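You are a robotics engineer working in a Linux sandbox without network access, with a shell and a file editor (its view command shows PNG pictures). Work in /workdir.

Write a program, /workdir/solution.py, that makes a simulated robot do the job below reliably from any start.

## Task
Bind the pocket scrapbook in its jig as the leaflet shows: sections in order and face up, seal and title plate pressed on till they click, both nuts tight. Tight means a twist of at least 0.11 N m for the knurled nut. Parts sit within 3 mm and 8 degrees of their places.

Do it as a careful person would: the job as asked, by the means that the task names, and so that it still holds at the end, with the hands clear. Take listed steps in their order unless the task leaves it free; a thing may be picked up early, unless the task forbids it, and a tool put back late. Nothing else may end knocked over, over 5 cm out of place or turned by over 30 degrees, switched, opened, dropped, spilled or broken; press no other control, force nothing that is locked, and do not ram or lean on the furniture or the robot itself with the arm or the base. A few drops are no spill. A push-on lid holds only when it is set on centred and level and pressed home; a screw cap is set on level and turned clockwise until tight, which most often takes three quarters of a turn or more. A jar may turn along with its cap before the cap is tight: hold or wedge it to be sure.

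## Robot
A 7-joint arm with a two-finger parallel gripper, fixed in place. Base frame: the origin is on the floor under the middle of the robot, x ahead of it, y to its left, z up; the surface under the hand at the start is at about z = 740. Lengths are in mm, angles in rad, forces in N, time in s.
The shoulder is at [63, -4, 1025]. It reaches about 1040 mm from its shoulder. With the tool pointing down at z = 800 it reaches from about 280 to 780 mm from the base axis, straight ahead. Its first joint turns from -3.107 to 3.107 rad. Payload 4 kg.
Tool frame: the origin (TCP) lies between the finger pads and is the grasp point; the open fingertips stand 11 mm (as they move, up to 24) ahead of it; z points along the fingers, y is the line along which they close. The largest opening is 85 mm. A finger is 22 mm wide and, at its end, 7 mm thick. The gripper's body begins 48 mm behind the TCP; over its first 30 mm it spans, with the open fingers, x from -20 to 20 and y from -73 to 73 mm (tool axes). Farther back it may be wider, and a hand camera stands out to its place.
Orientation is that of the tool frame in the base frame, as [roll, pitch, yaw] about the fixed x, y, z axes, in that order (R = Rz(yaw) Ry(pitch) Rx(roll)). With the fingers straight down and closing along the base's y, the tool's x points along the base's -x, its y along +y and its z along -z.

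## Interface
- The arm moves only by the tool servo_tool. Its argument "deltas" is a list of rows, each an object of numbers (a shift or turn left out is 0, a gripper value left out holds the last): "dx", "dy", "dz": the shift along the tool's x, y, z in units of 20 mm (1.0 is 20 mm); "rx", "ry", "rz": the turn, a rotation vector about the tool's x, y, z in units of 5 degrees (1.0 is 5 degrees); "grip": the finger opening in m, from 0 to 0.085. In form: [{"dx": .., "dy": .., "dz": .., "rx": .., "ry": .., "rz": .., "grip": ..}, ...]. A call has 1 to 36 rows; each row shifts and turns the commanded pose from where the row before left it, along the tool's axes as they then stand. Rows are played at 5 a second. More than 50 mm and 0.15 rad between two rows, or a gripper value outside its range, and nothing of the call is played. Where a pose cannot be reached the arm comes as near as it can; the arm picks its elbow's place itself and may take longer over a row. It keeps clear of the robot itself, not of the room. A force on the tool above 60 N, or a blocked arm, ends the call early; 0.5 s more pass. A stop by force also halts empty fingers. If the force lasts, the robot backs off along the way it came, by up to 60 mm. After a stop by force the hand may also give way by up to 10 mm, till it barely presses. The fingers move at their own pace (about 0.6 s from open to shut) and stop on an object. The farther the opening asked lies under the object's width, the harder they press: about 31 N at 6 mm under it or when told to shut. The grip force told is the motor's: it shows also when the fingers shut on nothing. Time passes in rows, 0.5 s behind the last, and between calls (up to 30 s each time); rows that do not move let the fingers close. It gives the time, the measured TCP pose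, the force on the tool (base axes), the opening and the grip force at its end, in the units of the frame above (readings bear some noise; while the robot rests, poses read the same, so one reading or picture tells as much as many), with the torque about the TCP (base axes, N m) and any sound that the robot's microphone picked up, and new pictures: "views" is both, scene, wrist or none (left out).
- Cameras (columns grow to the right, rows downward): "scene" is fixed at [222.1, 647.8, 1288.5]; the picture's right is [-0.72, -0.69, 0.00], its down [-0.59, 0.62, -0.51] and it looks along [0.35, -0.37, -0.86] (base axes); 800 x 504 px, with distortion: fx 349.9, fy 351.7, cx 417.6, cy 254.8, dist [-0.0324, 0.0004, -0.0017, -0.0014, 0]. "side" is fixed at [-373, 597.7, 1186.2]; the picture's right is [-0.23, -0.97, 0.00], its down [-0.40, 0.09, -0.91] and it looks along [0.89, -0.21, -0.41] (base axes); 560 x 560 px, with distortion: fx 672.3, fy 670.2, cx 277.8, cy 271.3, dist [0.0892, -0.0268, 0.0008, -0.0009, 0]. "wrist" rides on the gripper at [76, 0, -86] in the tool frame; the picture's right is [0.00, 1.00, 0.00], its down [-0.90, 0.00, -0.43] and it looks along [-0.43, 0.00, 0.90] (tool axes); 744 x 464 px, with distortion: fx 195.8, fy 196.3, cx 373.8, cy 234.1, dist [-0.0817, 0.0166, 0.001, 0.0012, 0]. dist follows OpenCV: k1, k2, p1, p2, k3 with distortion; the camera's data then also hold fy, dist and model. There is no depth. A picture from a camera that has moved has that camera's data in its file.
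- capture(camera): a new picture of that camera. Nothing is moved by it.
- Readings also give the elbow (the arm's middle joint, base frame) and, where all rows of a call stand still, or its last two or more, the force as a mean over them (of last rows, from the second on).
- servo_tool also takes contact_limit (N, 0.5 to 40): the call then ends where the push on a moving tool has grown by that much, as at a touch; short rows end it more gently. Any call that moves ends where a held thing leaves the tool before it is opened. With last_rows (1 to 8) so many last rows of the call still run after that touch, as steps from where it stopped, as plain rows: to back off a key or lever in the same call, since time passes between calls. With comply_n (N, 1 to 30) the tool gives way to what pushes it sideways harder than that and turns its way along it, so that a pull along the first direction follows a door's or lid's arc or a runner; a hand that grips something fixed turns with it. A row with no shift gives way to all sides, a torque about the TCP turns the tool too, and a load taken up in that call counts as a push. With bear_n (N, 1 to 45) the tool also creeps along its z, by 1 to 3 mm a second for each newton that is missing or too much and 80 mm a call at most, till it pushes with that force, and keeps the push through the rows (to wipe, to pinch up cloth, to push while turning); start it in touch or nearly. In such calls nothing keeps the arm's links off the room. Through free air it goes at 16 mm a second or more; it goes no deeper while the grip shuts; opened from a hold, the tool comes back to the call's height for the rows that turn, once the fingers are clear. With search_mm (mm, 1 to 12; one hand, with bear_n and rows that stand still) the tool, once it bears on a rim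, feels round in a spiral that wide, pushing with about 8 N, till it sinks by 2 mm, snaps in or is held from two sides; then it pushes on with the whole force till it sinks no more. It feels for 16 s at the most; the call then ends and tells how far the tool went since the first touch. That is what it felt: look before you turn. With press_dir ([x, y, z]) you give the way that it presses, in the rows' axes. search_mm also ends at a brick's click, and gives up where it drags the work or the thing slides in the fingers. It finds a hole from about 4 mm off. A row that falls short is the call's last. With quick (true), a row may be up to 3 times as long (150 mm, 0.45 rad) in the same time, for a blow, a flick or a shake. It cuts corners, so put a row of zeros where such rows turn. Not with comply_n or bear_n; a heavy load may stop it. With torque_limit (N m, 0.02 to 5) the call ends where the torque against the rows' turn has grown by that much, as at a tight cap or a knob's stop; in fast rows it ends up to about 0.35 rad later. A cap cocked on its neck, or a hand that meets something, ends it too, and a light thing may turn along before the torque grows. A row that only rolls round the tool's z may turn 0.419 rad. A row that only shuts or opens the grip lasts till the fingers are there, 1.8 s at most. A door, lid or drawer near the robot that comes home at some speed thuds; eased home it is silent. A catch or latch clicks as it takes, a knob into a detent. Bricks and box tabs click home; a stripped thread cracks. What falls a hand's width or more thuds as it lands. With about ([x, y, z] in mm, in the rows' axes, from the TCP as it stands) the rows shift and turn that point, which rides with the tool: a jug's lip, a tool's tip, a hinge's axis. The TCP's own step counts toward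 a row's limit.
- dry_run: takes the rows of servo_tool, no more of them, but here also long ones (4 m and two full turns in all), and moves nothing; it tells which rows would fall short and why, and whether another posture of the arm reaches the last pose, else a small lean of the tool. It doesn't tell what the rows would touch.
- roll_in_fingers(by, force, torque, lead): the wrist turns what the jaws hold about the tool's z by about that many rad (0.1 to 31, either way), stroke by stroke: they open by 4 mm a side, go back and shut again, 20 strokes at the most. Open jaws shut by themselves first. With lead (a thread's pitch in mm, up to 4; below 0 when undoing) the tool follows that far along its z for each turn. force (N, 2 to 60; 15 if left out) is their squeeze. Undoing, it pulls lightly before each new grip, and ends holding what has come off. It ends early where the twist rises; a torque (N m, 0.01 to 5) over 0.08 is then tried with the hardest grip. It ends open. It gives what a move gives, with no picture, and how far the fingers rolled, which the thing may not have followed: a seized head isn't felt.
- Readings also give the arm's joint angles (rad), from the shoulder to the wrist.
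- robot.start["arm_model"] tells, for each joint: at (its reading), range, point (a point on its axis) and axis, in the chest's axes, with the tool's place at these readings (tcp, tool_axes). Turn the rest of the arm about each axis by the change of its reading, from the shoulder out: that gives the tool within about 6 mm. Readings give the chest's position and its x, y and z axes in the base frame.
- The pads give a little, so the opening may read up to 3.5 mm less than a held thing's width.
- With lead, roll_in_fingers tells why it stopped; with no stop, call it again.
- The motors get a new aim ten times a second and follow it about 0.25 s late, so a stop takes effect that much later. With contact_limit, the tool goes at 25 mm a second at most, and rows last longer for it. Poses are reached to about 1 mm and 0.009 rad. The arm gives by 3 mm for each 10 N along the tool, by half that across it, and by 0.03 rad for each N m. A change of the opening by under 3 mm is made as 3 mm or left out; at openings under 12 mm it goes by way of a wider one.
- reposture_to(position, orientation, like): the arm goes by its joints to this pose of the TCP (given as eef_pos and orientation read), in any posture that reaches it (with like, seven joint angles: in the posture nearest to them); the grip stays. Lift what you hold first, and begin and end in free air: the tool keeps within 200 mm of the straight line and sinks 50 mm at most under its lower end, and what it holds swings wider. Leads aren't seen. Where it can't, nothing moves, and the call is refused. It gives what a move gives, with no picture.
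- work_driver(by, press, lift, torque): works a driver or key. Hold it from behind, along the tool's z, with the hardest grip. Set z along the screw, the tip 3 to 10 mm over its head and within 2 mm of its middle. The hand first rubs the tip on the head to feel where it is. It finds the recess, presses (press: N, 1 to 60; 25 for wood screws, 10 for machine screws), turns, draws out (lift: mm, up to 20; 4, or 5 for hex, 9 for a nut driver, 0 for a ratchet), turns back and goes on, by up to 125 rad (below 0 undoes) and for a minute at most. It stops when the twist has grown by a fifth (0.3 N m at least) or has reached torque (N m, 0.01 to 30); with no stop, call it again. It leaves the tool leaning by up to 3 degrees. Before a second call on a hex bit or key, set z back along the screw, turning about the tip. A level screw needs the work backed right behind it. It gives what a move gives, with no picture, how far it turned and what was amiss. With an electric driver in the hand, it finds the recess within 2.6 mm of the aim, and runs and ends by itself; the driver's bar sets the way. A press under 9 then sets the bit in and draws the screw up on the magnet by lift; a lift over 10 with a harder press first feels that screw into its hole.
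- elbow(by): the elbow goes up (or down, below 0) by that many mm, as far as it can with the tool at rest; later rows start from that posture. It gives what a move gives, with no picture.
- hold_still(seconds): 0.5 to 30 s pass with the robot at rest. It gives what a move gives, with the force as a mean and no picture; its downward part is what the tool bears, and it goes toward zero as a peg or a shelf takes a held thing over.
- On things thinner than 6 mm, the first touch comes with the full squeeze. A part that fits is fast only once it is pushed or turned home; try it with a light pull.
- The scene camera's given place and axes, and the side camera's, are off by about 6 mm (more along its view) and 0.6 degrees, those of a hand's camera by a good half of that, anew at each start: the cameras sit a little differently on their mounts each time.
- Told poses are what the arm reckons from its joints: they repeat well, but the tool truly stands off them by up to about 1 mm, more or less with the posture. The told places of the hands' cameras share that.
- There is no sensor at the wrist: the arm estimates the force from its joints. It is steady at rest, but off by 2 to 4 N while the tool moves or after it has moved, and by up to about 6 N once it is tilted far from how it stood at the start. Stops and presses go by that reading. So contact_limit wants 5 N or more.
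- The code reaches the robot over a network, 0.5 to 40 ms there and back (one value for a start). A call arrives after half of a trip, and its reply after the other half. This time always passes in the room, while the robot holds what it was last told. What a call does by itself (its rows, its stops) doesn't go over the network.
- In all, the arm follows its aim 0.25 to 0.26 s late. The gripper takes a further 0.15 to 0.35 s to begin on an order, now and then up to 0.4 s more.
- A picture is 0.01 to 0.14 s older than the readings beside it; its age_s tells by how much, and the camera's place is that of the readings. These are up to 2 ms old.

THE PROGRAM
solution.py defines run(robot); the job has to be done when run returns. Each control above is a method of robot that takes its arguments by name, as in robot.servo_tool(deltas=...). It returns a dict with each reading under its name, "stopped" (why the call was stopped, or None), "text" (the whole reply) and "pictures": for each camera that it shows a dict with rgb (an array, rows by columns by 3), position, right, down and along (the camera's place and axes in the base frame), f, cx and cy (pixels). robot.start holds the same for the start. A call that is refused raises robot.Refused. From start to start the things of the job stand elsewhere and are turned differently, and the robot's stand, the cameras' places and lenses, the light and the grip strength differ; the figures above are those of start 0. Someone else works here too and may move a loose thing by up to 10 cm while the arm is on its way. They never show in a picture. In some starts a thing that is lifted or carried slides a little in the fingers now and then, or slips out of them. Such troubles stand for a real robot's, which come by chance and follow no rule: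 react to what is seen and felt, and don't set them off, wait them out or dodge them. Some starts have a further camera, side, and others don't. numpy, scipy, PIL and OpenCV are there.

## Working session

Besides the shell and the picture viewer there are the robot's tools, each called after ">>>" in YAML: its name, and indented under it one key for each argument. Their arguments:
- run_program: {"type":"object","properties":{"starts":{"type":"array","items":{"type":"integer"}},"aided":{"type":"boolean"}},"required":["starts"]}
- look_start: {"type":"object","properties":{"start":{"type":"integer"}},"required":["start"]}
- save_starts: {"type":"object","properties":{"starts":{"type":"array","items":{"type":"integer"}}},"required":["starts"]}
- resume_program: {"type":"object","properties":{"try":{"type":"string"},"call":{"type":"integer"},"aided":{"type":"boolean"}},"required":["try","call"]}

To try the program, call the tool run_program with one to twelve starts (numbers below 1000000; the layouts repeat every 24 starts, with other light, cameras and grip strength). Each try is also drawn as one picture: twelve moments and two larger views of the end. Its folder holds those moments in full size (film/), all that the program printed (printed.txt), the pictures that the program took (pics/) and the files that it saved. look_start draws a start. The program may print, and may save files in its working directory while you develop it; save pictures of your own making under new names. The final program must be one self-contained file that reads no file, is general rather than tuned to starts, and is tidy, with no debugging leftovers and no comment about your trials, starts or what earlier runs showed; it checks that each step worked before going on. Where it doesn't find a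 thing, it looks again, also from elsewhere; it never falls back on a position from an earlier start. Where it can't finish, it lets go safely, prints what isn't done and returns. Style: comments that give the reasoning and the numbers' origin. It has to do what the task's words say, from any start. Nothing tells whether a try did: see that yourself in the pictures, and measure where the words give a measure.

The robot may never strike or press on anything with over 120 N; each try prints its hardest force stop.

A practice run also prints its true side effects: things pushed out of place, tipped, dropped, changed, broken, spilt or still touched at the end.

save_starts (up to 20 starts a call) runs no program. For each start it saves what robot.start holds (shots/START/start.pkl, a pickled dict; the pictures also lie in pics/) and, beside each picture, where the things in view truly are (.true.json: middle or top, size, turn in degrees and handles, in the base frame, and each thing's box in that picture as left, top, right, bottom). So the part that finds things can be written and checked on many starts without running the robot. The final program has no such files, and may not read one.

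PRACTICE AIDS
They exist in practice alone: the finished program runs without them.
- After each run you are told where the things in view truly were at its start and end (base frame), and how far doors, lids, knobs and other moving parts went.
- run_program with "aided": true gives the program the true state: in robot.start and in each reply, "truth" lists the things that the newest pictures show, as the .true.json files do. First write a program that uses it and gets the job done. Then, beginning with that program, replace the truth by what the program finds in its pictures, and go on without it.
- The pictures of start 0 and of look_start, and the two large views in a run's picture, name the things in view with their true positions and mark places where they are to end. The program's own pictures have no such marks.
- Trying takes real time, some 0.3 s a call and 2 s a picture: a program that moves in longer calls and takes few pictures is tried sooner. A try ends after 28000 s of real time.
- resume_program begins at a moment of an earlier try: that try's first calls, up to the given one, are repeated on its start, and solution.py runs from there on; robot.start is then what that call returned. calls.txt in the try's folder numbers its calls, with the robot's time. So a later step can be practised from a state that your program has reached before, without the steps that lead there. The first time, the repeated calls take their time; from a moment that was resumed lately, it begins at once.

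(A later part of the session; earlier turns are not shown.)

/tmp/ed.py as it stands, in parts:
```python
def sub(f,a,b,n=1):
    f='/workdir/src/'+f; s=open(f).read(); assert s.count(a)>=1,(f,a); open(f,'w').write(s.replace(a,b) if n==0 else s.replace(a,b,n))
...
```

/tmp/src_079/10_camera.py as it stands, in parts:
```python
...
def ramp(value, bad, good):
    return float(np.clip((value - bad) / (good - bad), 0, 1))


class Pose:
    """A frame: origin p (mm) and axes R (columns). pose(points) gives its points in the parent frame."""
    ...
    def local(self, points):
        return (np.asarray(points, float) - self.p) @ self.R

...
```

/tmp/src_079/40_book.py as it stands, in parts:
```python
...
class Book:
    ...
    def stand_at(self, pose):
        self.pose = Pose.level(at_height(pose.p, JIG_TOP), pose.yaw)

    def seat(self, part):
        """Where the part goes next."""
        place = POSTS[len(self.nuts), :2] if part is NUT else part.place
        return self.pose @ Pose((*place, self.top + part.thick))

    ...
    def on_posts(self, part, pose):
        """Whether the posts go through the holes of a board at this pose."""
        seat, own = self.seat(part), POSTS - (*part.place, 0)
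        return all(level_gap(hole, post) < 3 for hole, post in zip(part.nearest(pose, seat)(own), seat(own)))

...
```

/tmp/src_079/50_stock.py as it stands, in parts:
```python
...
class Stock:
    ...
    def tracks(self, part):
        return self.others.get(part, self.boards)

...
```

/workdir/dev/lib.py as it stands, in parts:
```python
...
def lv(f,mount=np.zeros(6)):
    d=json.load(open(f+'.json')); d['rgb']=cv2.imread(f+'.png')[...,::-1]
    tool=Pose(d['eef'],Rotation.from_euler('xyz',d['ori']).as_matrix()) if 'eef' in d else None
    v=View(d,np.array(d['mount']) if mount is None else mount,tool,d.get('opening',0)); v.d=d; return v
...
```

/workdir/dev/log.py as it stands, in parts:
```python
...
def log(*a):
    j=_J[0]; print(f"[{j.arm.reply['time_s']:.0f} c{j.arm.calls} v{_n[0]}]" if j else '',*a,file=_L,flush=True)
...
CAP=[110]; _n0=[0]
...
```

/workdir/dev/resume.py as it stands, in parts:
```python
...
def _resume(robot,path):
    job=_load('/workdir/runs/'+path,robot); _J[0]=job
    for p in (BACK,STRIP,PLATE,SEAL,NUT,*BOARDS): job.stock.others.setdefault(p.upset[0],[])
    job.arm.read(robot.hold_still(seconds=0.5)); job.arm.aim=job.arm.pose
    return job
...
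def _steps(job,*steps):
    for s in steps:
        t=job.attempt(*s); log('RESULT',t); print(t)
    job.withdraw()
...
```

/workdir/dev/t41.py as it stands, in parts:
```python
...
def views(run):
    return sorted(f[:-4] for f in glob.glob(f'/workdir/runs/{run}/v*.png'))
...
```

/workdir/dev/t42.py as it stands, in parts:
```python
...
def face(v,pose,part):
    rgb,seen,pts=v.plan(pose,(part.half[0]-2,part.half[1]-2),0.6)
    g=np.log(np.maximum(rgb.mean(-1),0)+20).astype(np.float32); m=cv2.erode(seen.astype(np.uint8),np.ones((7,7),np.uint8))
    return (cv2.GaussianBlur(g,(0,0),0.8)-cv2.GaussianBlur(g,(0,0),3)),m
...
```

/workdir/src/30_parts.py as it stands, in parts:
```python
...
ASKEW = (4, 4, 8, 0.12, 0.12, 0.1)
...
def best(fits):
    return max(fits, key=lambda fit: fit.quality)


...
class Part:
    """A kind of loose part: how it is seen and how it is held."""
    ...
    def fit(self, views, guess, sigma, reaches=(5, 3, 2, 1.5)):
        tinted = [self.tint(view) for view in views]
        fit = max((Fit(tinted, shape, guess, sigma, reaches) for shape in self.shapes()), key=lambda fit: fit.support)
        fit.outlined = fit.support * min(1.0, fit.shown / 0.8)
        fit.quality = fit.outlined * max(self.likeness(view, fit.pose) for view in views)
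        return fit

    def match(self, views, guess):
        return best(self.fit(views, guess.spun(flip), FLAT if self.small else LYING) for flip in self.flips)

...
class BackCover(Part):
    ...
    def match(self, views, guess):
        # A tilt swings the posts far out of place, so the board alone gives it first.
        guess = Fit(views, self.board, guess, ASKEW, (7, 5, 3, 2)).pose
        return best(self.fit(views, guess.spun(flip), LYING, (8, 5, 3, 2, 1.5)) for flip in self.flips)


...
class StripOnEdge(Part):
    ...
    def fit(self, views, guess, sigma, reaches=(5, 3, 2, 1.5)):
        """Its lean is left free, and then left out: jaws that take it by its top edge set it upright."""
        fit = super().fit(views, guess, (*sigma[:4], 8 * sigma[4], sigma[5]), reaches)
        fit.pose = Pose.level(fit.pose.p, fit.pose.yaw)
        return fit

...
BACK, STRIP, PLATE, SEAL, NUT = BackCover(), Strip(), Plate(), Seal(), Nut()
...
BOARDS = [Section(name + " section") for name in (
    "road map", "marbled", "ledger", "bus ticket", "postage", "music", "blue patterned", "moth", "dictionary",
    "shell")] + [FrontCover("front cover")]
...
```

```bash
cd /workdir; grep -n "c5[3-9][0-9] \|c60[0-9] " runs/084_start314/log.txt | cut -c1-230 | head -90; grep -n "def on_book" -A22 src/30_parts.py
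```

```text
266:[742 c530 v161] HEARD ['heard: snap'] [-5.4, -8.8, 24.5]
267:[742 c530 v161]   bear 24 (10.7,-23.1,837.3 y90.0 t0.0) [-5.4, -8.8, 24.5] True
268:[743 c531 v161] == thread brass strip cpu 89
269:[748 c536 v163]   bookfit 2 [-0.07  0.72] 0.5 sup 0.69 shown 0.97
270:[750 c538 v164]   note brass strip [('(-33.2,121.7,754.4 y-77.7 t0.6)', 0.93)]
271:[756 c540 v165]   note brass strip [('(-33.4,120.9,752.8 y-77.9 t0.5)', 0.93)]
272:[758 c542 v166]   locate q 0.86 (-33.3,121.1,754.0 y-78.0 t0.0) from (-33.4,120.9,752.8 y-77.9 t0.5)
273:[759 c543 v166]  grasp brass strip (-33.3,121.1,754.0 y-78.0 t0.0) side 90 lean [0. 0.] roll -49 cover 7.5 open 25 at [0. 0.] doubt 1.4
274:[764 c547 v166]   grip 6 15.9 [-0.8, -0.8, 1.4]
275:[764 c548 v167]   hold [-0.63  0.39 -0.02] [-0.63  0.04 -0.56] sup 0.87 0.88 op 15.9
276:[765 c550 v168]   bookfit 1 [-0.62 -2.01] 0.3 sup 0.68 shown 0.97
277:[773 c552 v169]   hold [-0.63  0.39 -0.02] [-0.63  0.04 -0.56] sup 0.63 0.71 op 15.9
278:[773 c552 v169]   bookfit 1 [-0.64 -0.4 ] -0.1 sup 0.73 shown 0.4
279:[778 c556 v169]   feel slide_on True above goal 5.8 side [-0.01  0.47] F [0.9, -0.7, 2.0]
280:[779 c558 v170]   hold [-0.63  0.39 -0.02] [-0.63  0.04 -0.56] sup 0.63 0.66 op 15.9
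281:[781 c560 v171]   hold [-0.63  0.39 -0.02] [-0.63  0.04 -0.56] sup 0.7 0.68 op 15.9
282:[781 c560 v171]   bookfit 1 [-0.56 -0.61] -0.1 sup 0.68 shown 0.41
283:[784 c562 v171]   feel slide_on True above goal 5.4 side [-0.41  0.27] F [-0.4, -1.7, 0.0]
284:[785 c564 v172]   hold [-0.63  0.39 -0.02] [-0.63  0.04 -0.56] sup 0.58 0.68 op 15.9
285:[786 c566 v173]   hold [-0.63  0.39 -0.02] [-0.63  0.04 -0.56] sup 0.67 0.71 op 15.9
286:[786 c566 v173]   bookfit 1 [-0.45 -0.88] -0.1 sup 0.69 shown 0.41
287:[792 c571 v173]   offer (0, -1.1, 0) (-17.7,-0.6,843.2 y91.0 t0.7) goal (-17.6,-0.9,827.8 y91.1 t0.6)
288:[794 c572 v173]   feel slide_on True above goal 5.4 side [-0.31  0.47] F [-2.2, -1.7, 0.9]
289:[795 c574 v174]   hold [-0.63  0.39 -0.02] [-0.63  0.04 -0.56] sup 0.63 0.68 op 15.9
290:[797 c576 v175]   hold [ 0.55  0.36 -0.14] [-0.38 -0.06 -0.48] sup 0.53 0.71 op 15.9
291:[797 c576 v175]   bookfit 1 [-0.41 -0.51] -0.3 sup 0.72 shown 0.4
292:[798 c577 v175]   offer (0, 1.1, 0) (-18.5,1.4,843.8 y91.0 t0.3) goal (-18.8,1.4,827.9 y91.0 t0.4)
293:[800 c578 v175]   feel slide_on True above goal 5.8 side [0.95 0.4 ] F [0.2, -1.8, 0.4]
294:[801 c580 v176]   hold [ 0.55  0.36 -0.14] [-0.38 -0.06 -0.48] sup 0.64 0.74 op 15.9
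295:[802 c582 v177]   hold [ 0.55  0.36 -0.14] [-0.38 -0.06 -0.48] sup 0.62 0.67 op 15.9
296:[802 c582 v177]   bookfit 1 [-0.38 -0.54] -0.1 sup 0.76 shown 0.4
297:[804 c583 v177]   offer (-1.1, 0, 0) (-19.8,0.5,843.7 y91.0 t0.6) goal (-19.9,0.3,827.9 y91.0 t0.4)
298:[805 c584 v177]   feel slide_on False above goal -0.1 side [ 0.15 -0.  ] F [-0.5, -3.9, 0.7]
299:[805 c585 v178]   hold MOVED [ 0.78 -0.92 -0.1 ] [-2.57  0.03 -0.45] sup 0.63 0.81 op 15.9
300:[807 c587 v179]   hold MOVED [ 0.26 -2.52 -6.36] [-5.09  0.06 -0.08] sup 0.57 0.8 op 15.9
301:[809 c589 v180]   hold [ 0.26 -2.52 -6.36] [-5.09  0.06 -0.08] sup 0.53 0.62 op 15.9
302:[809 c589 v180]   bookfit 1 [-1.   -0.92] -0.3 sup 0.78 shown 0.4
303:[811 c591 v180]   offer (1.1, 0, 0) (-17.1,1.1,850.4 y90.6 t5.1) goal (-17.4,1.3,834.3 y90.6 t5.1)
304:[813 c592 v180]   feel slide_on False above goal 2.3 side [0.1  0.26] F [-1.3, -1.5, 2.9]
305:[813 c593 v181]   hold [ 0.26 -2.52 -6.36] [-5.09  0.06 -0.08] sup 0.71 0.77 op 15.9
306:[813 c593 v181]   bookfit 1 [-1.26 -0.93] -0.2 sup 0.79 shown 0.39
307:[814 c594 v181]   feel slide_on True above goal 5.5 side [-0.1   0.16] F [1.8, 0.6, 1.2]
308:[817 c599 v183]   on_book [-1.47 -0.21  2.2 ] [ 1.88 -1.31 -0.1 ] sup 0.53 q 0.36
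309:[822 c601 v183]   feel touch True above goal 5.7 side [-0.48  0.21] F [-0.1, -1.1, 4.2]
310:[822 c601 v183]  TOUCH 1.7
311:[823 c602 v183]   bear 10 (-15.1,1.3,836.1 y90.5 t0.3) [-1.2, -2.7, 10.2] False
312:[824 c603 v183] == screw_on_nut cpu 95
313:[830 c608 v185]   bookfit 2 [-0.95 -0.07] -0.5 sup 0.6 shown 0.94
217:    def on_book(self, views, seat):
218-        """The fit of a board at its seat or stuck above it; if it isn't there, that of the board beneath."""
219-        rises = (0, -self.thick, *range(4, round(JIG_TOP + POST_HEIGHT - seat.p[2]) + 6, 4))
220-        return self.firmest(views, seat, [Pose(rise * UP) for rise in rises], (1, 1, 1.5, 0.04, 0.06, 0.02))
221-
222-    def corners(self):
223-        x, y = self.half
224-        return box_corners((-x, x), (-y, y), (0, -self.thick))
225-
226-    def underside(self, inset=0.0):
227-        xs, ys = (np.linspace(inset - reach, reach - inset, math.ceil(reach / 2) + 1) for reach in self.half)
228-        return box_corners(xs, ys, (-self.thick,))
229-
230-
231-class Section(Part):
232-    half, thick, width = (27.0, 53.0), 4.4, 54.0
233-    flat = rectangle(half)
234-    flips = (0.0, math.pi)
235-    shifts = either_way(12, 24, 35, 45)
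236-    rolls = either_way(2, 4, 8, 13, 19)
237-
238-    def __init__(self, name):
239-        self.name = name
```

```bash
cd /workdir/dev; python t61.py 084_start314 177,178,180,181,182,183 3 1.0 2>&1 | tail -3; cat t61.py | head -30; cd ..; for r in runs/084_start3*/log.txt runs/079_start*/log.txt runs/074_start*/log.txt; do awk '/== thread brass strip/{f=1} /== screw_on_nut/{f=0} f && /on_book|TOUCH/{print FILENAME, $0}' $r | cut -c1-150; done
```

```text
from t41 import *
def pick(run,n): return [f for f in views(run) if f'/v{n:03d}' in f][0]
def pics(run,ns,cols=3,scale=0.6,crop=None):
    ims=[]
    for n in ns:
        r,n=(run,n) if isinstance(n,int) else n
        im=cv2.imread(pick(r,n)+'.png')
        if crop: im=im[crop[1]:crop[3],crop[0]:crop[2]]
        im=cv2.resize(im,None,fx=scale,fy=scale,interpolation=cv2.INTER_CUBIC); cv2.putText(im,str(n),(5,18),0,0.6,(0,0,255),2); ims.append(im)
    while len(ims)%cols: ims.append(0*ims[0])
    cv2.imwrite('/workdir/view/a.png',np.vstack([np.hstack(ims[k:k+cols]) for k in range(0,len(ims),cols)]))
if __name__=='__main__':
    pics(sys.argv[1],[int(a) for a in sys.argv[2].split(',')],int(sys.argv[3]) if len(sys.argv)>3 else 3,float(sys.argv[4]) if len(sys.argv)>4 else .6,[int(a) for a in sys.argv[5].split(',')] if len(sys.argv)>5 else None)
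runs/084_start312/log.txt [608 c468 v157]   on_book [-0.63 -0.16  3.45] [ 0.44 -2.85  0.46] sup 0.7 q 0.27
runs/084_start312/log.txt [613 c470 v157]  TOUCH -0.3
runs/084_start313/log.txt [709 c540 v170]   on_book [ 0.45 -1.38 -1.18] [-0.79 -0.71 -0.38] sup 0.74 q 0.74
runs/084_start314/log.txt [817 c599 v183]   on_book [-1.47 -0.21  2.2 ] [ 1.88 -1.31 -0.1 ] sup 0.53 q 0.36
runs/084_start314/log.txt [822 c601 v183]  TOUCH 1.7
runs/084_start315/log.txt [604 c451 v150]   on_book [-0.34 -0.2  -1.27] [0.08 0.08 0.12] sup 0.73 q 0.73
runs/084_start316/log.txt [698 c531 v170]   on_book [-0.26 -0.09  7.59] [0.95 5.04 0.2 ] sup 0.74 q 0.74
runs/084_start316/log.txt [702 c533 v170]  TOUCH -0.7
runs/084_start317/log.txt [654 c483 v154]   on_book [ 0.22  0.1  -1.46] [-0.33 -2.69 -0.27] sup 0.74 q 0.74
runs/084_start318/log.txt [612 c477 v158]   on_book [-0.09 -0.37 -0.32] [-0.34  0.67  0.42] sup 0.71 q 0.71
runs/084_start319/log.txt [629 c473 v156]   on_book [-0.69  0.43  0.55] [ 0.71 -0.59  0.12] sup 0.75 q 0.75
runs/084_start320/log.txt [652 c499 v160]   on_book [-0.3  -1.37  3.12] [ 0.74 -2.04  0.44] sup 0.69 q 0.69
runs/084_start320/log.txt [657 c501 v160]  TOUCH -0.2
runs/084_start321/log.txt [647 c478 v158]   on_book [-0.4   0.03  8.95] [0.51 2.62 0.07] sup 0.75 q 0.75
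runs/084_start321/log.txt [652 c480 v158]  TOUCH -0.9
runs/084_start322/log.txt [593 c458 v154]   on_book [ 0.35 -1.55 -1.02] [ 0.2  -0.78 -0.38] sup 0.76 q 0.76
runs/084_start323/log.txt [742 c544 v167]   on_book [-1.01 -0.14  0.53] [0.59 0.59 0.13] sup 0.83 q 0.83
runs/079_start299/log.txt [822 c579 v180]   on_book [-0.76  0.17 -1.03] [-0.6  -1.33 -0.35] sup 0.76 q 0.76
runs/079_start300/log.txt [1075 c680 v211]   on_book [ 0.06 -1.   -0.2 ] [-0.63 -4.71  0.43] sup 0.75 q 0.41
runs/079_start300/log.txt [1079 c682 v211]  TOUCH -0.2
runs/079_start301/log.txt [769 c583 v181]   on_book [ 0.23 -0.14 -0.72] [-0.79  0.48  0.51] sup 0.76 q 0.76
runs/079_start302/log.txt [621 c474 v155]   on_book [ 0.12 -0.02 -1.39] [-0.81  0.05 -0.38] sup 0.86 q 0.86
runs/079_start303/log.txt [608 c463 v155]   on_book [-0.99 -0.08 -0.83] [-0.45 -0.67 -0.34] sup 0.75 q 0.75
runs/079_start304/log.txt [619 c472 v154]   on_book [ 0.32 -1.09  0.03] [ 0.52  0.24 -0.19] sup 0.85 q 0.85
runs/079_start305/log.txt [782 c582 v184]   on_book [ 0.49 -0.23 -0.1 ] [0.32 0.81 0.05] sup 0.81 q 0.81
runs/079_start306/log.txt [659 c501 v161]   on_book [-1.01  0.95  1.23] [-0.06  1.79  0.13] sup 0.82 q 0.82
runs/079_start307/log.txt [688 c507 v161]   on_book [-0.63 -0.25  2.94] [-0.09 -3.26  0.56] sup 0.73 q 0.52
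runs/079_start307/log.txt [692 c509 v161]  TOUCH -0.4
runs/079_start309/log.txt [658 c498 v161]   on_book [0.03 0.25 0.77] [0.73 0.47 0.64] sup 0.72 q 0.72
runs/079_start310/log.txt [637 c482 v163]   on_book [-0.71 -0.71  0.39] [ 0.33 -0.64 -0.25] sup 0.79 q 0.79
runs/074_start286/log.txt [632 c486 v164]   on_book [-0.27 -0.63  0.34] [0.87 1.57 0.43] sup 0.64 q 0.64
runs/074_start288/log.txt [652 c495 v162]   on_book [-0.16 -0.8   0.39] [1.33 1.86 0.02] sup 0.74 q 0.74
runs/074_start290/log.txt [1179 c773 v219]   on_book [ 0.1  -0.    0.06] [-0.76  0.85 -0.65] sup 0.75 q 0.75
runs/074_start291/log.txt [634 c473 v156]   on_book [-0.26 -0.07  0.42] [-0.08  2.23  0.15] sup 0.78 q 0.78
runs/074_start292/log.txt [695 c539 v169]   on_book [ 0.15 -0.56  0.01] [0.43 1.39 0.15] sup 0.81 q 0.81
runs/074_start293/log.txt [662 c485 v156]   on_book [-0.17  0.45 -1.19] [-0.18 -2.54 -0.04] sup 0.77 q 0.47
runs/074_start294/log.txt [883 c635 v197]   on_book [-0.3  -1.67  2.84] [0.57 4.53 0.46] sup 0.74 q 0.74
runs/074_start294/log.txt [887 c637 v197]  TOUCH -1.0
runs/074_start296/log.txt [687 c522 v163]   on_book [ 0.12 -0.82 -0.52] [ 0.3  -0.32 -0.43] sup 0.78 q 0.78
runs/074_start297/log.txt [644 c498 v163]   on_book [ 0.22 -0.21 -0.94] [ 1.02  0.48 -0.41] sup 0.77 q 0.77
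runs/074_start298/log.txt [1010 c801 v214]   on_book [ 0.49 -1.22  0.42] [1.68 1.46 0.25] sup 0.76 q 0.76
```

View /workdir/view/a.png

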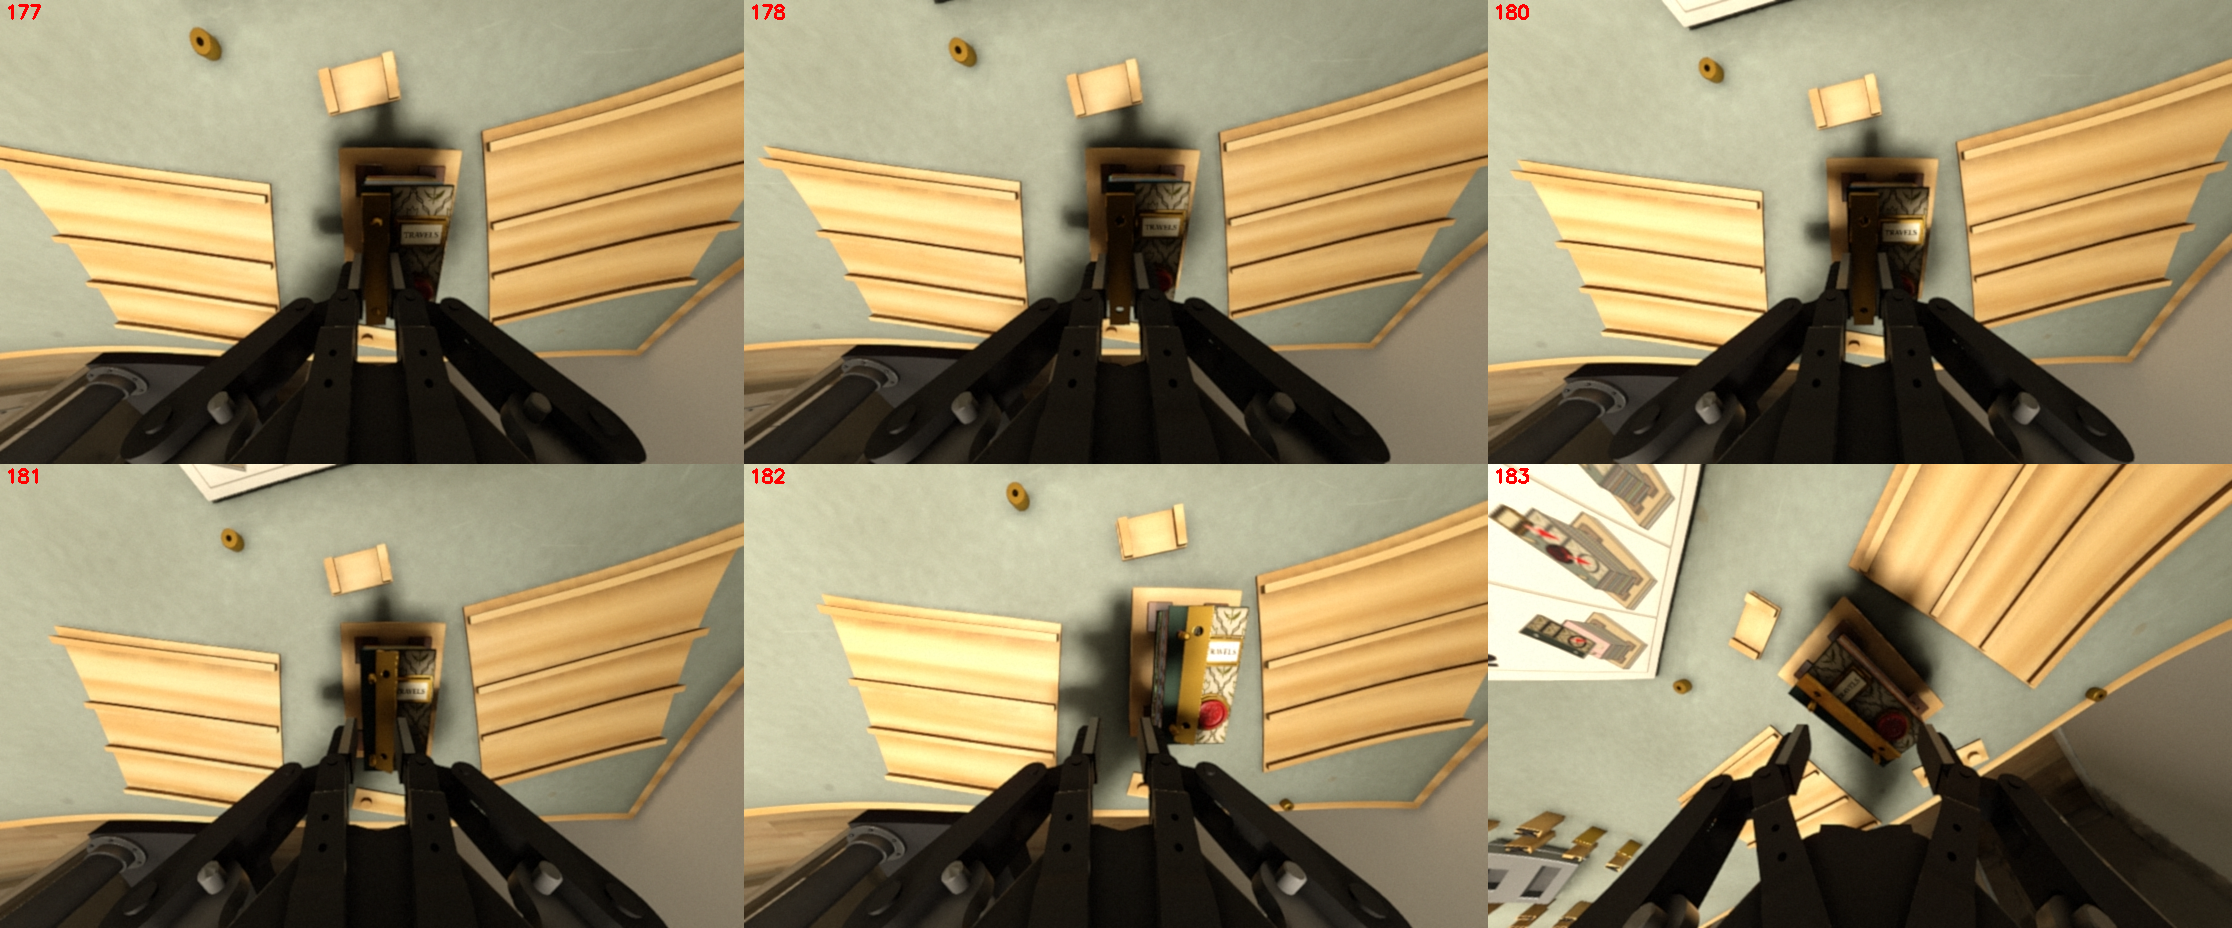

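```bash
cd /workdir; sed -n 150,222p src/30_parts.py; grep -n "^class Strip" -A42 src/30_parts.py; sed -n 141,148p src/60_job.py; sed -n 168,190p src/60_job.py; cat dev/t41.py | head -40; cat /tmp/m.py; cat dev/resume.py
```

```text
        return kept

    def sightings(self, view, centre, half, rests, known, fallen):
        """Fits of this part in a square of the picture. rests are heights it may lie on, known are earlier poses."""
        fits = [familiar(self.fit([view], pose, FLAT if self.small else LYING)) for pose in known]
        for rest in rests:
            plan = Plan(self.tint(view), at_height(centre, rest + self.thick), half, self.step)
            guesses = plan.matches(self.flat, self.yaws, 0.3, self.spacing)
            fits += [self.match([view], guess) for guess in guesses]
        if fallen and not self.small:
            doubtful = [fit for fit in self.distinct(fits, view.camera.p) if fit.quality < 0.75]
            nearest = sorted(doubtful, key=lambda fit: level_gap(fit.pose.p, centre) / 300 - fit.quality)
            fits += [self.aslant([view], fit.pose) for fit in nearest[:4]]
        return [fit for fit in fits if fit.quality > self.least + 0.25 * fit.pose.tilt]  # a free tilt fits more things

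    def nearest(self, pose, other):
        """Of the poses that look the same as pose, the one turned most like other."""
        return min((pose.spun(turned) for turned in self.twins), key=lambda p: abs(wrap(p.yaw - other.yaw)))

    def centred(self, view, pose):
        return pose

    def resting(self, pose):
        """The height of its top, if it lies about flat on one of its usual rests."""
        flat = pose.tilt < np.interp(sum(self.half), (40, 80), (0.1, 0.04))  # the smaller, the less sure its tilt
        tops = [rest + self.thick for rest, within in self.rests if flat and abs(pose.p[2] - self.thick - rest) < within]
        return tops[0] if tops else None

    def locate(self, views, guess):
        """The full pose from two pictures, the first from about straight above."""
        tilts = [0.12 if reach > 20 else 0.03 for reach in self.half[::-1]]  # a short side shows no tilt
        sigma, eye = (4, 4, 4, *tilts, 0.1), views[0].camera.p
        if self.small:
            above = self.centred(views[0], self.fit(views[:1], guess, FLAT).pose)
            heights = np.arange(max(above.p[2] - 14, TABLE + self.thick), above.p[2] + 15)
            z = max(heights, key=lambda z: self.fit(views[1:], above.along_sight(eye, z), UNMOVED, (1.5,)).quality)
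            fit = self.fit(views, above.along_sight(eye, z), sigma, (2, 1.5))
            z = self.resting(fit.pose) or max(fit.pose.p[2], TABLE + self.thick)
            fit.pose = Pose.level(above.along_sight(eye, z).p, fit.pose.yaw)
            return familiar(fit)
        guesses = [guess.along_sight(eye, guess.p[2] + rise) for rise in (-3, 0, 3)]
        fits = [self.fit(views, guess, sigma, (7, 5, 3, 2, 1.5))] + [self.fit(views, g, sigma, NEARBY) for g in guesses]
        fit = best(map(familiar, fits))
        if fit.quality < 0.6:
            fit = best([fit, self.aslant(views, guess)])
        if self.resting(fit.pose):
            flat = fit.pose.along_sight(eye, self.resting(fit.pose))
            fit = self.fit(views, Pose.level(flat.p, flat.yaw), FLAT, NEARBY)
        return familiar(fit)

    def firmest(self, views, pose, shifts, sigma):
        return max((self.fit(views, pose @ shift, sigma, NEARBY) for shift in shifts), key=lambda fit: fit.support)

    def slips(self, side, pads):
        """How it may move in jaws that hold it at pads: down, along them, or round the line between them."""
        along, across = heading(side), heading(side + math.pi / 2)
        slips = [Pose(mm * UP) for mm in (0, -3, -6, 3)]
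        if self.small:
            return slips
        return slips + [Pose(mm * along) for mm in (-8, -4, 4, 8)] + [swing(pads, a * across) for a in SWINGS]

    def in_jaws(self, view, pose, side, pads):
        """The fit of a part that was held at pose, but may have moved in the jaws."""
        along = np.abs(heading(side)[:2])
        sigma = (0.3, 0.3, 1.5, 0.005, 0.005, 0.02) if self.small else (*(1 + 2 * along), 1, *(0.05 - 0.035 * along), 0.03)
        return self.firmest([view], pose, self.slips(side, pads), sigma)

    def on_book(self, views, seat):
        """The fit of a board at its seat or stuck above it; if it isn't there, that of the board beneath."""
        rises = (0, -self.thick, *range(4, round(JIG_TOP + POST_HEIGHT - seat.p[2]) + 6, 4))
        return self.firmest(views, seat, [Pose(rise * UP) for rise in rises], (1, 1, 1.5, 0.04, 0.06, 0.02))

    def corners(self):
313:class Strip(Part):
314-    name, place = "brass strip", (POSTS[0, 0], 0.0)
315-    half, thick, width, slack = (8.0, 51.0), 3.0, 16.0, 4.5
316-    rests = ((RAILS, 4.0), (RACK_FLOOR, 1.5), (TABLE, 2.0))  # its stand is as high as the rails
317-    flat = rectangle(half) + holes(0)
318-    twins = spins = (0.0, math.pi)
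319-    tipping_rolls = ()
320-    shifts = either_way(6, 12, 24, 41)
321-    rolls = either_way(4, 8, 12, 20, 30)
322-    most_level_roll, most_pitch, most_roll = 12.0, 10.0, 4.0  # it is narrow, so both fingers still reach it
323-
324-    def shape(self, eye):
325-        return rectangle(self.half).upper_rim(eye) + holes(0)
326-
327-    def likeness(self, view, pose):
328-        """A rail looks the same all along. Each hole, dark or pale, stands out from the brass 7 mm before and behind it."""
329-        face = np.maximum(view.plan(pose, (2, POSTS[0, 1] + 8), 1.0)[0], 0) + 8
330-        spots = np.abs(np.log(face[7:-7] / np.sqrt(face[:-14] * face[14:]))).max(-1).mean(1)
331-        pierced = min(spots[:3].mean(), spots[-3:].mean()) - np.median(spots)
332-        # The cover's dark green spine has the same shape. Brass is redder than that, unless it is burnt out.
333-        red, green, _ = np.median(face, (0, 1))
334-        brassy = max(ramp(green / red, 1.0, 0.85), ramp(red, 150, 230))
335-        return brassy * ramp(np.percentile(face[..., 2] / face[..., 0], 30), 1.2, 0.6) * ramp(pierced, 0.05, 0.3)
336-
337-
338-class Emblem(Part):
339-    """What is pressed into a frame on the front cover. The jaws close along the spine, clear of the posts."""
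340-
341-    step = 0.9
342-    rests = ((RAILS, 6.0), (RACK_FLOOR, 1.5), (TABLE, 2.0))  # their stands are as high as the rails
343-    sides = (0.0, math.pi)
344-    slack = 5.0
345-    tips = 0.5  # the fingers land on the frame, which stands 1.5 mm proud, when the emblem has just entered it
346-    most_pitch = 0.0
347-
348-
349-class Plate(Emblem):
350-    name, place = "title plate", (9.5, 24.0)
351-    half, thick, width = (15.0, 9.0), 5.0, 18.0
352-    label = rectangle((12.8, 6.9), sign=-1, piece=4, trim=1)
353-    flat = label
354-    yaws = half_turn(6)
355-    twins = (0.0, math.pi)
--
504:class StripOnEdge(Part):
505-    """The strip when it stands on a long edge, most likely leaning on something."""
506-
507-    name = "brass strip on its edge"
508-    half, thick, width, slack = (1.5, 51.0), 16.0, 3.0, 6.0
509-    flat = rectangle((4, 51))  # seen from aside, it covers more than its own width
510-    twins = spins = (0.0, math.pi)
511-    least = 0.42
512-    perches, tipping_rolls, rests = False, (), ()
513-    tips = 9.0
514-    shifts, rolls, most_level_roll = Strip.shifts, Strip.rolls, Strip.most_level_roll
515-    lean = (0.55, 0.0)  # it stays up to 0.19, and may be held 0.21 askew
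516-
517-    def shape(self, eye):
518-        return rectangle(self.half, sign=1).silhouette(eye, self.thick)
519-
520-    def tint(self, view):
521-        """Brass shows dark, and the rails of the racks vanish."""
522-        share = (view.rgb[..., 2:] + 8) / (view.rgb[..., :1] + 8)
523-        return view.recoloured(np.repeat(300 * np.clip(share, 0.1, 0.7), 3, -1))
524-
525-    def fit(self, views, guess, sigma, reaches=(5, 3, 2, 1.5)):
526-        """Its lean is left free, and then left out: jaws that take it by its top edge set it upright."""
527-        fit = super().fit(views, guess, (*sigma[:4], 8 * sigma[4], sigma[5]), reaches)
528-        fit.pose = Pose.level(fit.pose.p, fit.pose.yaw)
529-        return fit
530-
531-    def match(self, views, guess):
532-        return best(self.fit(views, guess @ Pose((aside, 0, 0), turn((0, roll, 0))), LYING)
533-                    for aside, roll in itertools.product(either_way(8), either_way(0.5)))
534-
535-    def likeness(self, view, pose):
536-        """It is known by the face that is turned to the eye; from above, neither is in sight."""
537-        way = np.sign(pose.local(view.camera.p)[0])
538-        face = pose @ Pose((way * self.half[0], 0, -self.thick / 2), turn((0, way * math.pi / 2, 0)))
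539-        return max(STRIP.likeness(view, face), 0.35)
540-
541-
542-class FaceDown(Part):
543-    """An emblem that shows its plain brass back."""
544-
545-    step = 0.9
546-    slack, tips = Emblem.slack, Emblem.tips
    def rests(self, part):
        """The heights that a part may lie on."""
        rests = [TABLE, RAILS] if part is not BACK else [TABLE + 1, RAILS, RAILS + 10]  # it may lie aslant
        if part.perches and self.stock.last_seen and level_gap(self.stock.last_seen.p, self.book.pose.p) < 130:
            rests += list(np.arange(JIG_TOP + self.book.top, JIG_TOP - 5, -12))
            rests += [JIG_TOP + (self.book.top + POST_HEIGHT) / 2] * (not part.small)  # propped on the posts
        return rests

    def find(self, part):
        """The part's form and track. If it has none, looks round where it was last, then all over the table."""
        stock, last = self.stock, self.stock.last_seen
        start = last.p if last else stock.layout(FIRST_LOOK.get(part, (0, 50, 0)))
        places = [self.lookout(start, offset) for offset in ((0, 0, 0), (-60, -25, 0), (60, 25, 0)) if last]
        places += sorted(LOOKOUTS, key=lambda place: level_gap(stock.layout(place), start) + 3 * place[2]) + LOW_LOOKOUTS
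        for place in places:
            if place not in self.searched and not stock.likeliest(part):
                self.searched.append(place)
                view = self.look_from(place)
                for form in (part, *part.upset) if part in stock.disturbed else (part,):
                    stock.note(view, form, view.camera.p, 1.8 * min(place[2], 160), self.rests(form))
                if not stock.racks:  # till they are known, only the bare table can take a part
                    stock.note_bare(view)
        if not stock.likeliest(part):
            self.searched, stock.last_seen = [], last or Pose(start, stock.layout.R)
            stock.start_over(part)
            raise Missing(f"the {part.name} is not in sight")
        return stock.likeliest(part)

    # ------------------------------------------------------------ taking and setting down

    def plan(self, part, track):
from t40 import *
import re
def views(run):
    return sorted(f[:-4] for f in glob.glob(f'/workdir/runs/{run}/v*.png'))
def steps(run):
    out=[]
    for l in open(f'/workdir/runs/{run}/log.txt'):
        m=re.match(r'\[(\d+) c(\d+) v(\d+)\] == (\w+) (.*?) ?cpu',l)
        if m: out.append((int(m[3]),m[4],m[5]))
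    return out
def calpose(run):
    for l in open(f'/workdir/runs/{run}/log.txt'):
        m=re.search(r'cal True \[(.*?)\] (\S+) \[(.*)\]',l)
        if m: return Pose.level([float(x) for x in m[1].split()],math.radians(float(m[2]))),m[3]
if __name__=='__main__':
  for s in map(int,sys.argv[1:]):
    run=f'023_start{s}'; lay,mt=calpose(run); print(run,lay.p,mt); t=tr(s%24); j=[v for k,v in t.items() if 'jig' in k][0]
    print('true jig',lay.local(tpose(j).p),j['yaw']-math.degrees(lay.yaw))
    st=steps(run); vs=views(run); names={b.name:b for b in BOARDS}
    book=Book(lay); book.layers=[BACK]; g=lay
    for (v0,kind,name),(v1,_,_) in zip(st,st[1:]):
        if name not in names: continue
        seg=vs[v0:v1]; gate=[f for f in seg if 'approach' in f]; vb=[f for f in seg if 'view_book' in f][-2:]
        def ff(fs,blank=False):
            V=[lv(f,None) for f in fs]
            f=book.fit(V,g); q=lay.inverse()@f.pose
            return f'{q.p[0]:5.1f},{q.p[1]:5.1f},{q.p[2]:5.1f} {math.degrees(q.yaw):5.1f} s{f.support:.2f}',f.pose
        a=ff(gate[-1:])[0]; book.layers.append(names[name]); b,p=ff(vb)
        print(f'{name[:6]:6s} gate {a} | top {ff(vb[:1])[0]} | side {ff(vb[1:])[0]} | both {b}')
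        g=Pose.level(at_height(p.p,JIG_TOP),p.yaw)
def _main(robot):
    CAP[0]=45; t=robot.start['time_s']
    run,call,part,at=('079_start308',227,BOARDS[5],(-75,-30,20)) if t<400 else ('055_start250',260,BOARDS[3],(-65,30,20))
    job=_resume(robot,f'{run}/state{call}.pkl'); st=job.stock; st.__dict__.setdefault('stand',[])
    st.boards[:]=[b for b in st.boards if level_gap(b.pose.p,np.array([488.,346,0]))>20] if t>400 else st.boards; st.disturbed.add(part)
    st.last_seen=st.layout@Pose.level(at,0)
    _steps(job,(job.thread,part))


# ---- dev harness: goes on from a saved state
def _resume(robot,path):
    job=_load('/workdir/runs/'+path,robot); _J[0]=job
    for p in (BACK,STRIP,PLATE,SEAL,NUT,*BOARDS): job.stock.others.setdefault(p.upset[0],[])
    job.arm.read(robot.hold_still(seconds=0.5)); job.arm.aim=job.arm.pose
    return job
def _lost(job,part,at):
    job.stock.tracks(part).clear() if part is not NUT else None
    job.stock.disturbed.add(part); job.stock.last_seen=job.stock.layout@Pose.level(at[:3],at[3])
def _steps(job,*steps):
    for s in steps:
        t=job.attempt(*s); log('RESULT',t); print(t)
    job.withdraw()
def run(robot):
    try: _main(robot)
    except TooLong: log('TOO LONG'); print('too long')
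    except Exception: log(traceback.format_exc()); print('EXCEPTION')
```

```bash
cd /workdir; cp -r src /tmp/src_084; grep -n "^LYING\|^FLAT\|^NEARBY\|^ASKEW\|^def best\|^def familiar" -A1 src/*.py | head -30; sed -n 1,30p dev/t40.py; cat dev/build.sh; grep -n "def _load" -A14 dev/log.py
cat > dev/t90.py <<'E'
from t41 import *
import sys,glob,pickle,re
def pick(run,n): return [f for f in views(run) if f'/v{n:03d}' in f][0]
for path in sorted(glob.glob('/workdir/runs/08[4]_start*/log.txt')+glob.glob('/workdir/runs/07[49]_start*/log.txt')):
    run=path.split('/')[-2]; on=False; lay=None
    for l in open(path):
        m=re.match(r'\[(\d+) c(\d+) v(\d+)\]',l)
        if '== thread brass strip' in l: on=True; call=int(m[2])
        if '== screw_on_nut' in l: on=False
        if on and 'on_book' in l:
            v=int(m[3]); V=[lv(pick(run,v-2),None),lv(pick(run,v-1),None)]
            print(run,call,v,l.split('on_book')[1].strip()); 
            pickle.dump((run,call,v),open('/tmp/x.pkl','wb'))
E
cd dev; timeout 100 python t90.py 2>&1 | tail -3
```

```text
src/30_parts.py:18:LYING = (4, 4, 4, 0.03, 0.03, 0.1)  # from one picture, which tells little of a tilt
src/30_parts.py:19:ASKEW = (4, 4, 8, 0.12, 0.12, 0.1)
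src/30_parts.py:20:FLAT = (2, 2, 0.3, 0.002, 0.002, 0.1)  # on a surface of known height
src/30_parts.py-21-JUST_GRIPPED = (1, 1, 0.5, 0.015, 0.015, 0.03)
--
src/30_parts.py:24:NEARBY = (3, 2, 1.5)  # pixels; a search so short doesn't stray onto the edges of things beneath
src/30_parts.py-25-
--
src/30_parts.py:43:def best(fits):
src/30_parts.py-44-    return max(fits, key=lambda fit: fit.quality)
--
src/30_parts.py:47:def familiar(fit):
src/30_parts.py-48-    """Glare or shade may hide the colours of a part that was seen there before, so its edges alone count nearly as much."""
from lib import *
def recs(run,kind=None,part=None):
    out=[]
    for l in open(f'/workdir/runs/{run}/data.jsonl'):
        d=json.loads(l)
        if (kind is None or d['kind']==kind) and (part is None or part in d['part']): out.append(d)
    return out
if __name__=='__main__':
    ims=[]
    for run,names in (('023_start4',('v174','v176','v201','v203')),('023_start0',('v181','v186'))):
        for d in recs(run,'held','nut'):
            if d['view'][:4] in names:
                v=lv(f'/workdir/runs/{run}/'+d['view'],None); p=Pose(d['p'],d['R'])
                c=v.project(p.p).round().astype(int)
                im=v.rgb[c[1]-40:c[1]+25,c[0]-25:c[0]+25,::-1].astype(np.uint8)
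                im=cv2.resize(im,None,fx=8,fy=8,interpolation=cv2.INTER_CUBIC)
                for q in v.project(p(NUT.shape(p.local(v.camera.p)).points.reshape(-1,3)[::3])):
                    cv2.circle(im,tuple((((q-[c[0]-25,c[1]-40]+.5)*8-.5)).round().astype(int)),1,(0,0,255),-1)
                ims.append(im)
    cv2.imwrite('/workdir/view/a.png',np.vstack([np.hstack(ims[:3]),np.hstack(ims[3:6])]))
#!/bin/bash
# build.sh [extra files]: concatenates src/*.py (+extras) into solution.py
cd /workdir; cat src/*.py "$@" > solution.py; python -m py_compile solution.py && wc -l solution.py
51:def _load(path,robot):
52-    class U(pickle.Unpickler):
53-        def persistent_load(self,n): return globals()[n[2:]] if n[:2]=='C:' else robot if n=='ROBOT' else robot.start if n=='REPLY' else [] if n=='VIEWS' else _PARTS[n]
54-    return U(open(path,'rb')).load()
55-def _at(self,step,*a):
56-    try: _dump(self)
57-    except Exception as e: log('nodump',e)
58-    _n0[0]=_n[0]; log('==',step.__name__,*[getattr(x,'name',x) for x in a],f'cpu {time.process_time():.0f}')
59-def _loud(f):
60-    @functools.wraps(f)
61-    def g(*a,**k):
62-        try: return f(*a,**k)
63-        except (Setback,_J[0].arm.robot.Refused): raise
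64-        except Exception: log('EXCEPTION',traceback.format_exc()); print('EXCEPTION caught'); raise
65-    return g
084_start321 434 158 [-0.4   0.03  8.95] [0.51 2.62 0.07] sup 0.75 q 0.75
084_start322 426 154 [ 0.35 -1.55 -1.02] [ 0.2  -0.78 -0.38] sup 0.76 q 0.76
084_start323 513 167 [-1.01 -0.14  0.53] [0.59 0.59 0.13] sup 0.83 q 0.83
```

```bash
cd /workdir; python - <<'E'
import sys; sys.path.insert(0,'/tmp')
from ed import *
sub('30_parts.py','''        return brassy * ramp(np.percentile(face[..., 2] / face[..., 0], 30), 1.2, 0.6) * ramp(pierced, 0.05, 0.3)
''','''        return brassy * ramp(np.percentile(face[..., 2] / face[..., 0], 30), 1.2, 0.6) * ramp(pierced, 0.05, 0.3)

    def on_book(self, views, seat):
        """Let go on the posts' tips, it drops beside them, and the spine's edges then pass for its own."""
        home = super().on_book(views, seat)
        beside = best(self.fit(views, seat @ Pose((aside, 0, rise)), ASKEW) for aside in (-11, 11, 15) for rise in (0, 5))
        return beside if beside.quality > max(home.support, 0.5) else home
''')
E
cat dev/lib.py | head -30
cat > dev/t90.py <<'E'
from t41 import *
import sys,glob,pickle,re
def pick(run,n): return [f for f in views(run) if f'/v{n:03d}' in f][0]
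_P={p.name:p for p in (BACK,STRIP,PLATE,SEAL,NUT,*BOARDS)}
class Any:
    def __init__(s,*a,**k): pass
def load(path):
    class U(pickle.Unpickler):
        def persistent_load(self,n): return globals()[n[2:]] if n[:2]=='C:' else None
    return U(open(path,'rb')).load()
for path in sorted(glob.glob('/workdir/runs/08[4]_start*/log.txt')+glob.glob('/workdir/runs/07[49]_start*/log.txt')):
    run=path.split('/')[-2]; on=False; lay=None
    for l in open(path):
        m=re.match(r'\[(\d+) c(\d+) v(\d+)\]',l)
        if '== thread brass strip' in l: on=True; call=int(m[2])
        if '== screw_on_nut' in l: on=False
        if on and 'on_book' in l:
            v=int(m[3]); V=[lv(pick(run,v-2),None),lv(pick(run,v-1),None)]
            job=load(f'/workdir/runs/{run}/state{call}.pkl'); b=job.book; b.layers=[BACK,*BOARDS]; b.emblems=[]
            b.stand_at(b.fit(V,b.pose).pose); seat=b.seat(STRIP)
            home=Part.on_book(STRIP,V,seat)
            fits=[STRIP.fit(V, seat @ Pose((aside, 0, rise)), ASKEW) for aside in (-11, 11, 15) for rise in (0, 5)]
            bs=best(fits); f=STRIP.on_book(V,seat)
            print(run,'home',seat.local(home.pose.p).round(1),f'{home.support:.2f} {home.quality:.2f}','| beside',seat.local(bs.pose.p).round(1),f'{bs.support:.2f} {bs.quality:.2f}','on_posts',b.on_posts(STRIP,f.pose))
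E
bash dev/build.sh; cd dev; timeout 200 python t90.py 2>&1 | tail -40
```

```text
import glob,json,sys,os,time
sys.path.insert(0,'/workdir/dev')
from mont import mont
for _f in sorted(glob.glob('/workdir/src/*.py')): exec(compile(open(_f).read(),_f,'exec'),globals())
np.set_printoptions(precision=2,suppress=True,linewidth=170)
def lv(f,mount=np.zeros(6)):
    d=json.load(open(f+'.json')); d['rgb']=cv2.imread(f+'.png')[...,::-1]
    tool=Pose(d['eef'],Rotation.from_euler('xyz',d['ori']).as_matrix()) if 'eef' in d else None
    v=View(d,np.array(d['mount']) if mount is None else mount,tool,d.get('opening',0)); v.d=d; return v
def sv(s,k,mount=np.zeros(6)): return lv(f'/workdir/sv/{s}/v{k:02d}',mount)
def tr(s): return {k.replace(' section',''):v for k,v in json.load(open(f'/workdir/sv/{s}/truth.json')).items()}
def tpose(t,z=None): return Pose.level(t['centre'][:2]+[t['foot_top_z'][1] if z is None else z],math.radians(t['yaw']))
def draw(view,shape,pose,S=3,pad=15,size=None,edges=True):
    o=shape(pose.local(view.camera.p)); uv=view.project(pose(o.points)); f=uv.reshape(-1,2)
    H,W=view.rgb.shape[:2]
    lo=np.clip(f.min(0)-pad,0,[W-20,H-20]).astype(int); hi=np.clip(f.max(0)+pad,lo+20,[W,H]).astype(int)
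    if size: S=min(size[0]/(hi-lo)[0],size[1]/(hi-lo)[1])
    im=cv2.resize(view.rgb[lo[1]:hi[1],lo[0]:hi[0],::-1].clip(0,255).astype(np.uint8),None,fx=S,fy=S,interpolation=cv2.INTER_CUBIC)
    if not edges: return im
    e=Edges(view,o,pose,1.5); err=np.full(len(uv),9.); err[e.found]=e.errors(pose)
    for p,er,vis in zip(uv,err,e.visible):
        for q in p[1::3]: cv2.circle(im,tuple((((q-lo+.5)*S-.5)*16).round().astype(int)),14,(255,128,0) if not vis else (0,255,0) if abs(er)<.7 else (0,0,255),-1,cv2.LINE_AA,4)
    return im
2765 solution.py
074_start286 home [ 0.4 -0.9  0.1] 0.67 0.67 | beside [-13.4   2.6   5.8] 0.42 0.22 on_posts True
074_start288 home [-0.3 -0.1  0.4] 0.74 0.74 | beside [11.7  1.3  6.9] 0.51 0.09 on_posts True
074_start290 home [ 0.4 -0.   0.1] 0.74 0.74 | beside [-11.1   1.4  -0.4] 0.41 0.00 on_posts True
074_start291 home [ 0.  -0.   0.5] 0.79 0.79 | beside [10.9 -0.8 -0.2] 0.59 0.07 on_posts True
074_start292 home [ 0.3 -0.4  0. ] 0.81 0.81 | beside [-12.1  -1.5   6.6] 0.40 0.15 on_posts True
074_start293 home [-0.5  0.2 -1.2] 0.77 0.47 | beside [9.4 1.6 9.9] 0.46 0.25 on_posts True
074_start294 home [-0.2 -1.3  5.4] 0.73 0.73 | beside [-10.8  -1.3   4.2] 0.42 0.11 on_posts True
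074_start296 home [ 0.3 -1.1 -0.3] 0.76 0.71 | beside [11.5  0.6  4.5] 0.56 0.14 on_posts True
074_start297 home [ 0.   0.2 -0.8] 0.77 0.77 | beside [15.6  0.4  2.9] 0.49 0.27 on_posts True
074_start298 home [ 0.4 -0.7  0. ] 0.76 0.76 | beside [16.5 -1.6  0.4] 0.60 0.14 on_posts True
079_start299 home [-0.4  0.5 -1. ] 0.76 0.76 | beside [10.3 -0.1  0.5] 0.43 0.09 on_posts True
079_start300 home [ 0.4 -0.8 -0.2] 0.75 0.40 | beside [16.2 -1.5  1.3] 0.57 0.50 on_posts True
079_start301 home [ 0.1 -0.5 -0.6] 0.75 0.75 | beside [-12.3  -0.9   0.4] 0.37 0.01 on_posts True
079_start302 home [ 0.4 -0.3 -1.3] 0.85 0.85 | beside [10.   3.1  8.7] 0.66 0.13 on_posts True
079_start303 home [-0.7 -0.2 -0.8] 0.75 0.75 | beside [15.1 -1.6  1.7] 0.65 0.06 on_posts True
079_start304 home [-0.1 -0.6  0.1] 0.85 0.85 | beside [10.7  1.9 -0.3] 0.50 0.15 on_posts True
079_start305 home [ 0.5 -0.3 -0.1] 0.81 0.81 | beside [16.1 -0.2 -1. ] 0.48 0.20 on_posts True
079_start306 home [-0.6  1.1  1.2] 0.84 0.84 | beside [13.2  1.   1.2] 0.66 0.25 on_posts True
079_start307 home [-0.4 -0.6  2.9] 0.73 0.54 | beside [11.4  1.3 -0.7] 0.52 0.11 on_posts True
079_start309 home [-0.1 -0.1  0.6] 0.73 0.73 | beside [10.4  0.9  3.7] 0.54 0.19 on_posts True
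079_start310 home [-0.3 -0.4  0.5] 0.79 0.79 | beside [10.9  0.3  7.4] 0.45 0.38 on_posts True
084_start312 home [-0.2 -1.  -0.8] 0.70 0.22 | beside [15.6 -1.5  2.5] 0.56 0.13 on_posts True
084_start313 home [ 1.  -0.9 -1.2] 0.74 0.74 | beside [-14.3   1.7  12.3] 0.37 0.27 on_posts True
084_start314 home [-0.2 -0.1  2. ] 0.54 0.31 | beside [10.2  2.6  2.4] 0.77 0.77 on_posts False
084_start315 home [ 0.1 -0.  -1.3] 0.73 0.73 | beside [14.8 -1.1  3.3] 0.50 0.38 on_posts True
084_start316 home [0.1 0.3 7.8] 0.73 0.73 | beside [16.2 -1.7  0.2] 0.65 0.16 on_posts True
084_start317 home [ 0.3  0.7 -1.3] 0.76 0.76 | beside [16.1 -2.   0. ] 0.62 0.22 on_posts True
084_start318 home [-0.2 -0.7 -0.8] 0.70 0.70 | beside [15.8 -0.3  2.7] 0.62 0.31 on_posts True
084_start319 home [-0.7  0.6  0.8] 0.75 0.75 | beside [15.6 -1.2 -1.4] 0.53 0.08 on_posts True
084_start320 home [-0.3 -0.3  3.4] 0.70 0.70 | beside [ 9.8  2.3 10.5] 0.56 0.41 on_posts True
084_start321 home [-0.2 -0.8  1. ] 0.75 0.49 | beside [15.4 -0.7  3.8] 0.61 0.10 on_posts True
084_start322 home [ 0.6 -1.  -1. ] 0.79 0.79 | beside [10.2 -0.2  6.1] 0.52 0.11 on_posts True
084_start323 home [-0.9  0.2  0.5] 0.83 0.83 | beside [-14.    0.3   1.7] 0.46 0.18 on_posts True
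```

```bash
cd /workdir; sed -n 593,601p runs/084_start314/calls.txt | cut -c1-140
cat > /tmp/m.py <<'E'
def _main(robot):
    CAP[0]=50
    job=_resume(robot,'084_start314/state531.pkl'); st=job.stock
    st.tracks(STRIP).clear(); st.disturbed.add(STRIP); st.last_seen=job.book.seat(STRIP); job.searched=[]
    _steps(job,(job.thread,STRIP),(job.screw_on_nut,),(job.screw_on_nut,),(job.measure_book,NUT))
E
bash dev/build.sh dev/log.py dev/resume.py /tmp/m.py
```

```text
593 813.1 s servo_tool
594 813.1 s capture
595 814.4 s servo_tool
596 815.4 s servo_tool
597 816.3 s servo_tool
598 816.3 s capture
599 817.4 s servo_tool
600 817.4 s capture
601 819.0 s servo_tool
2936 solution.py
```

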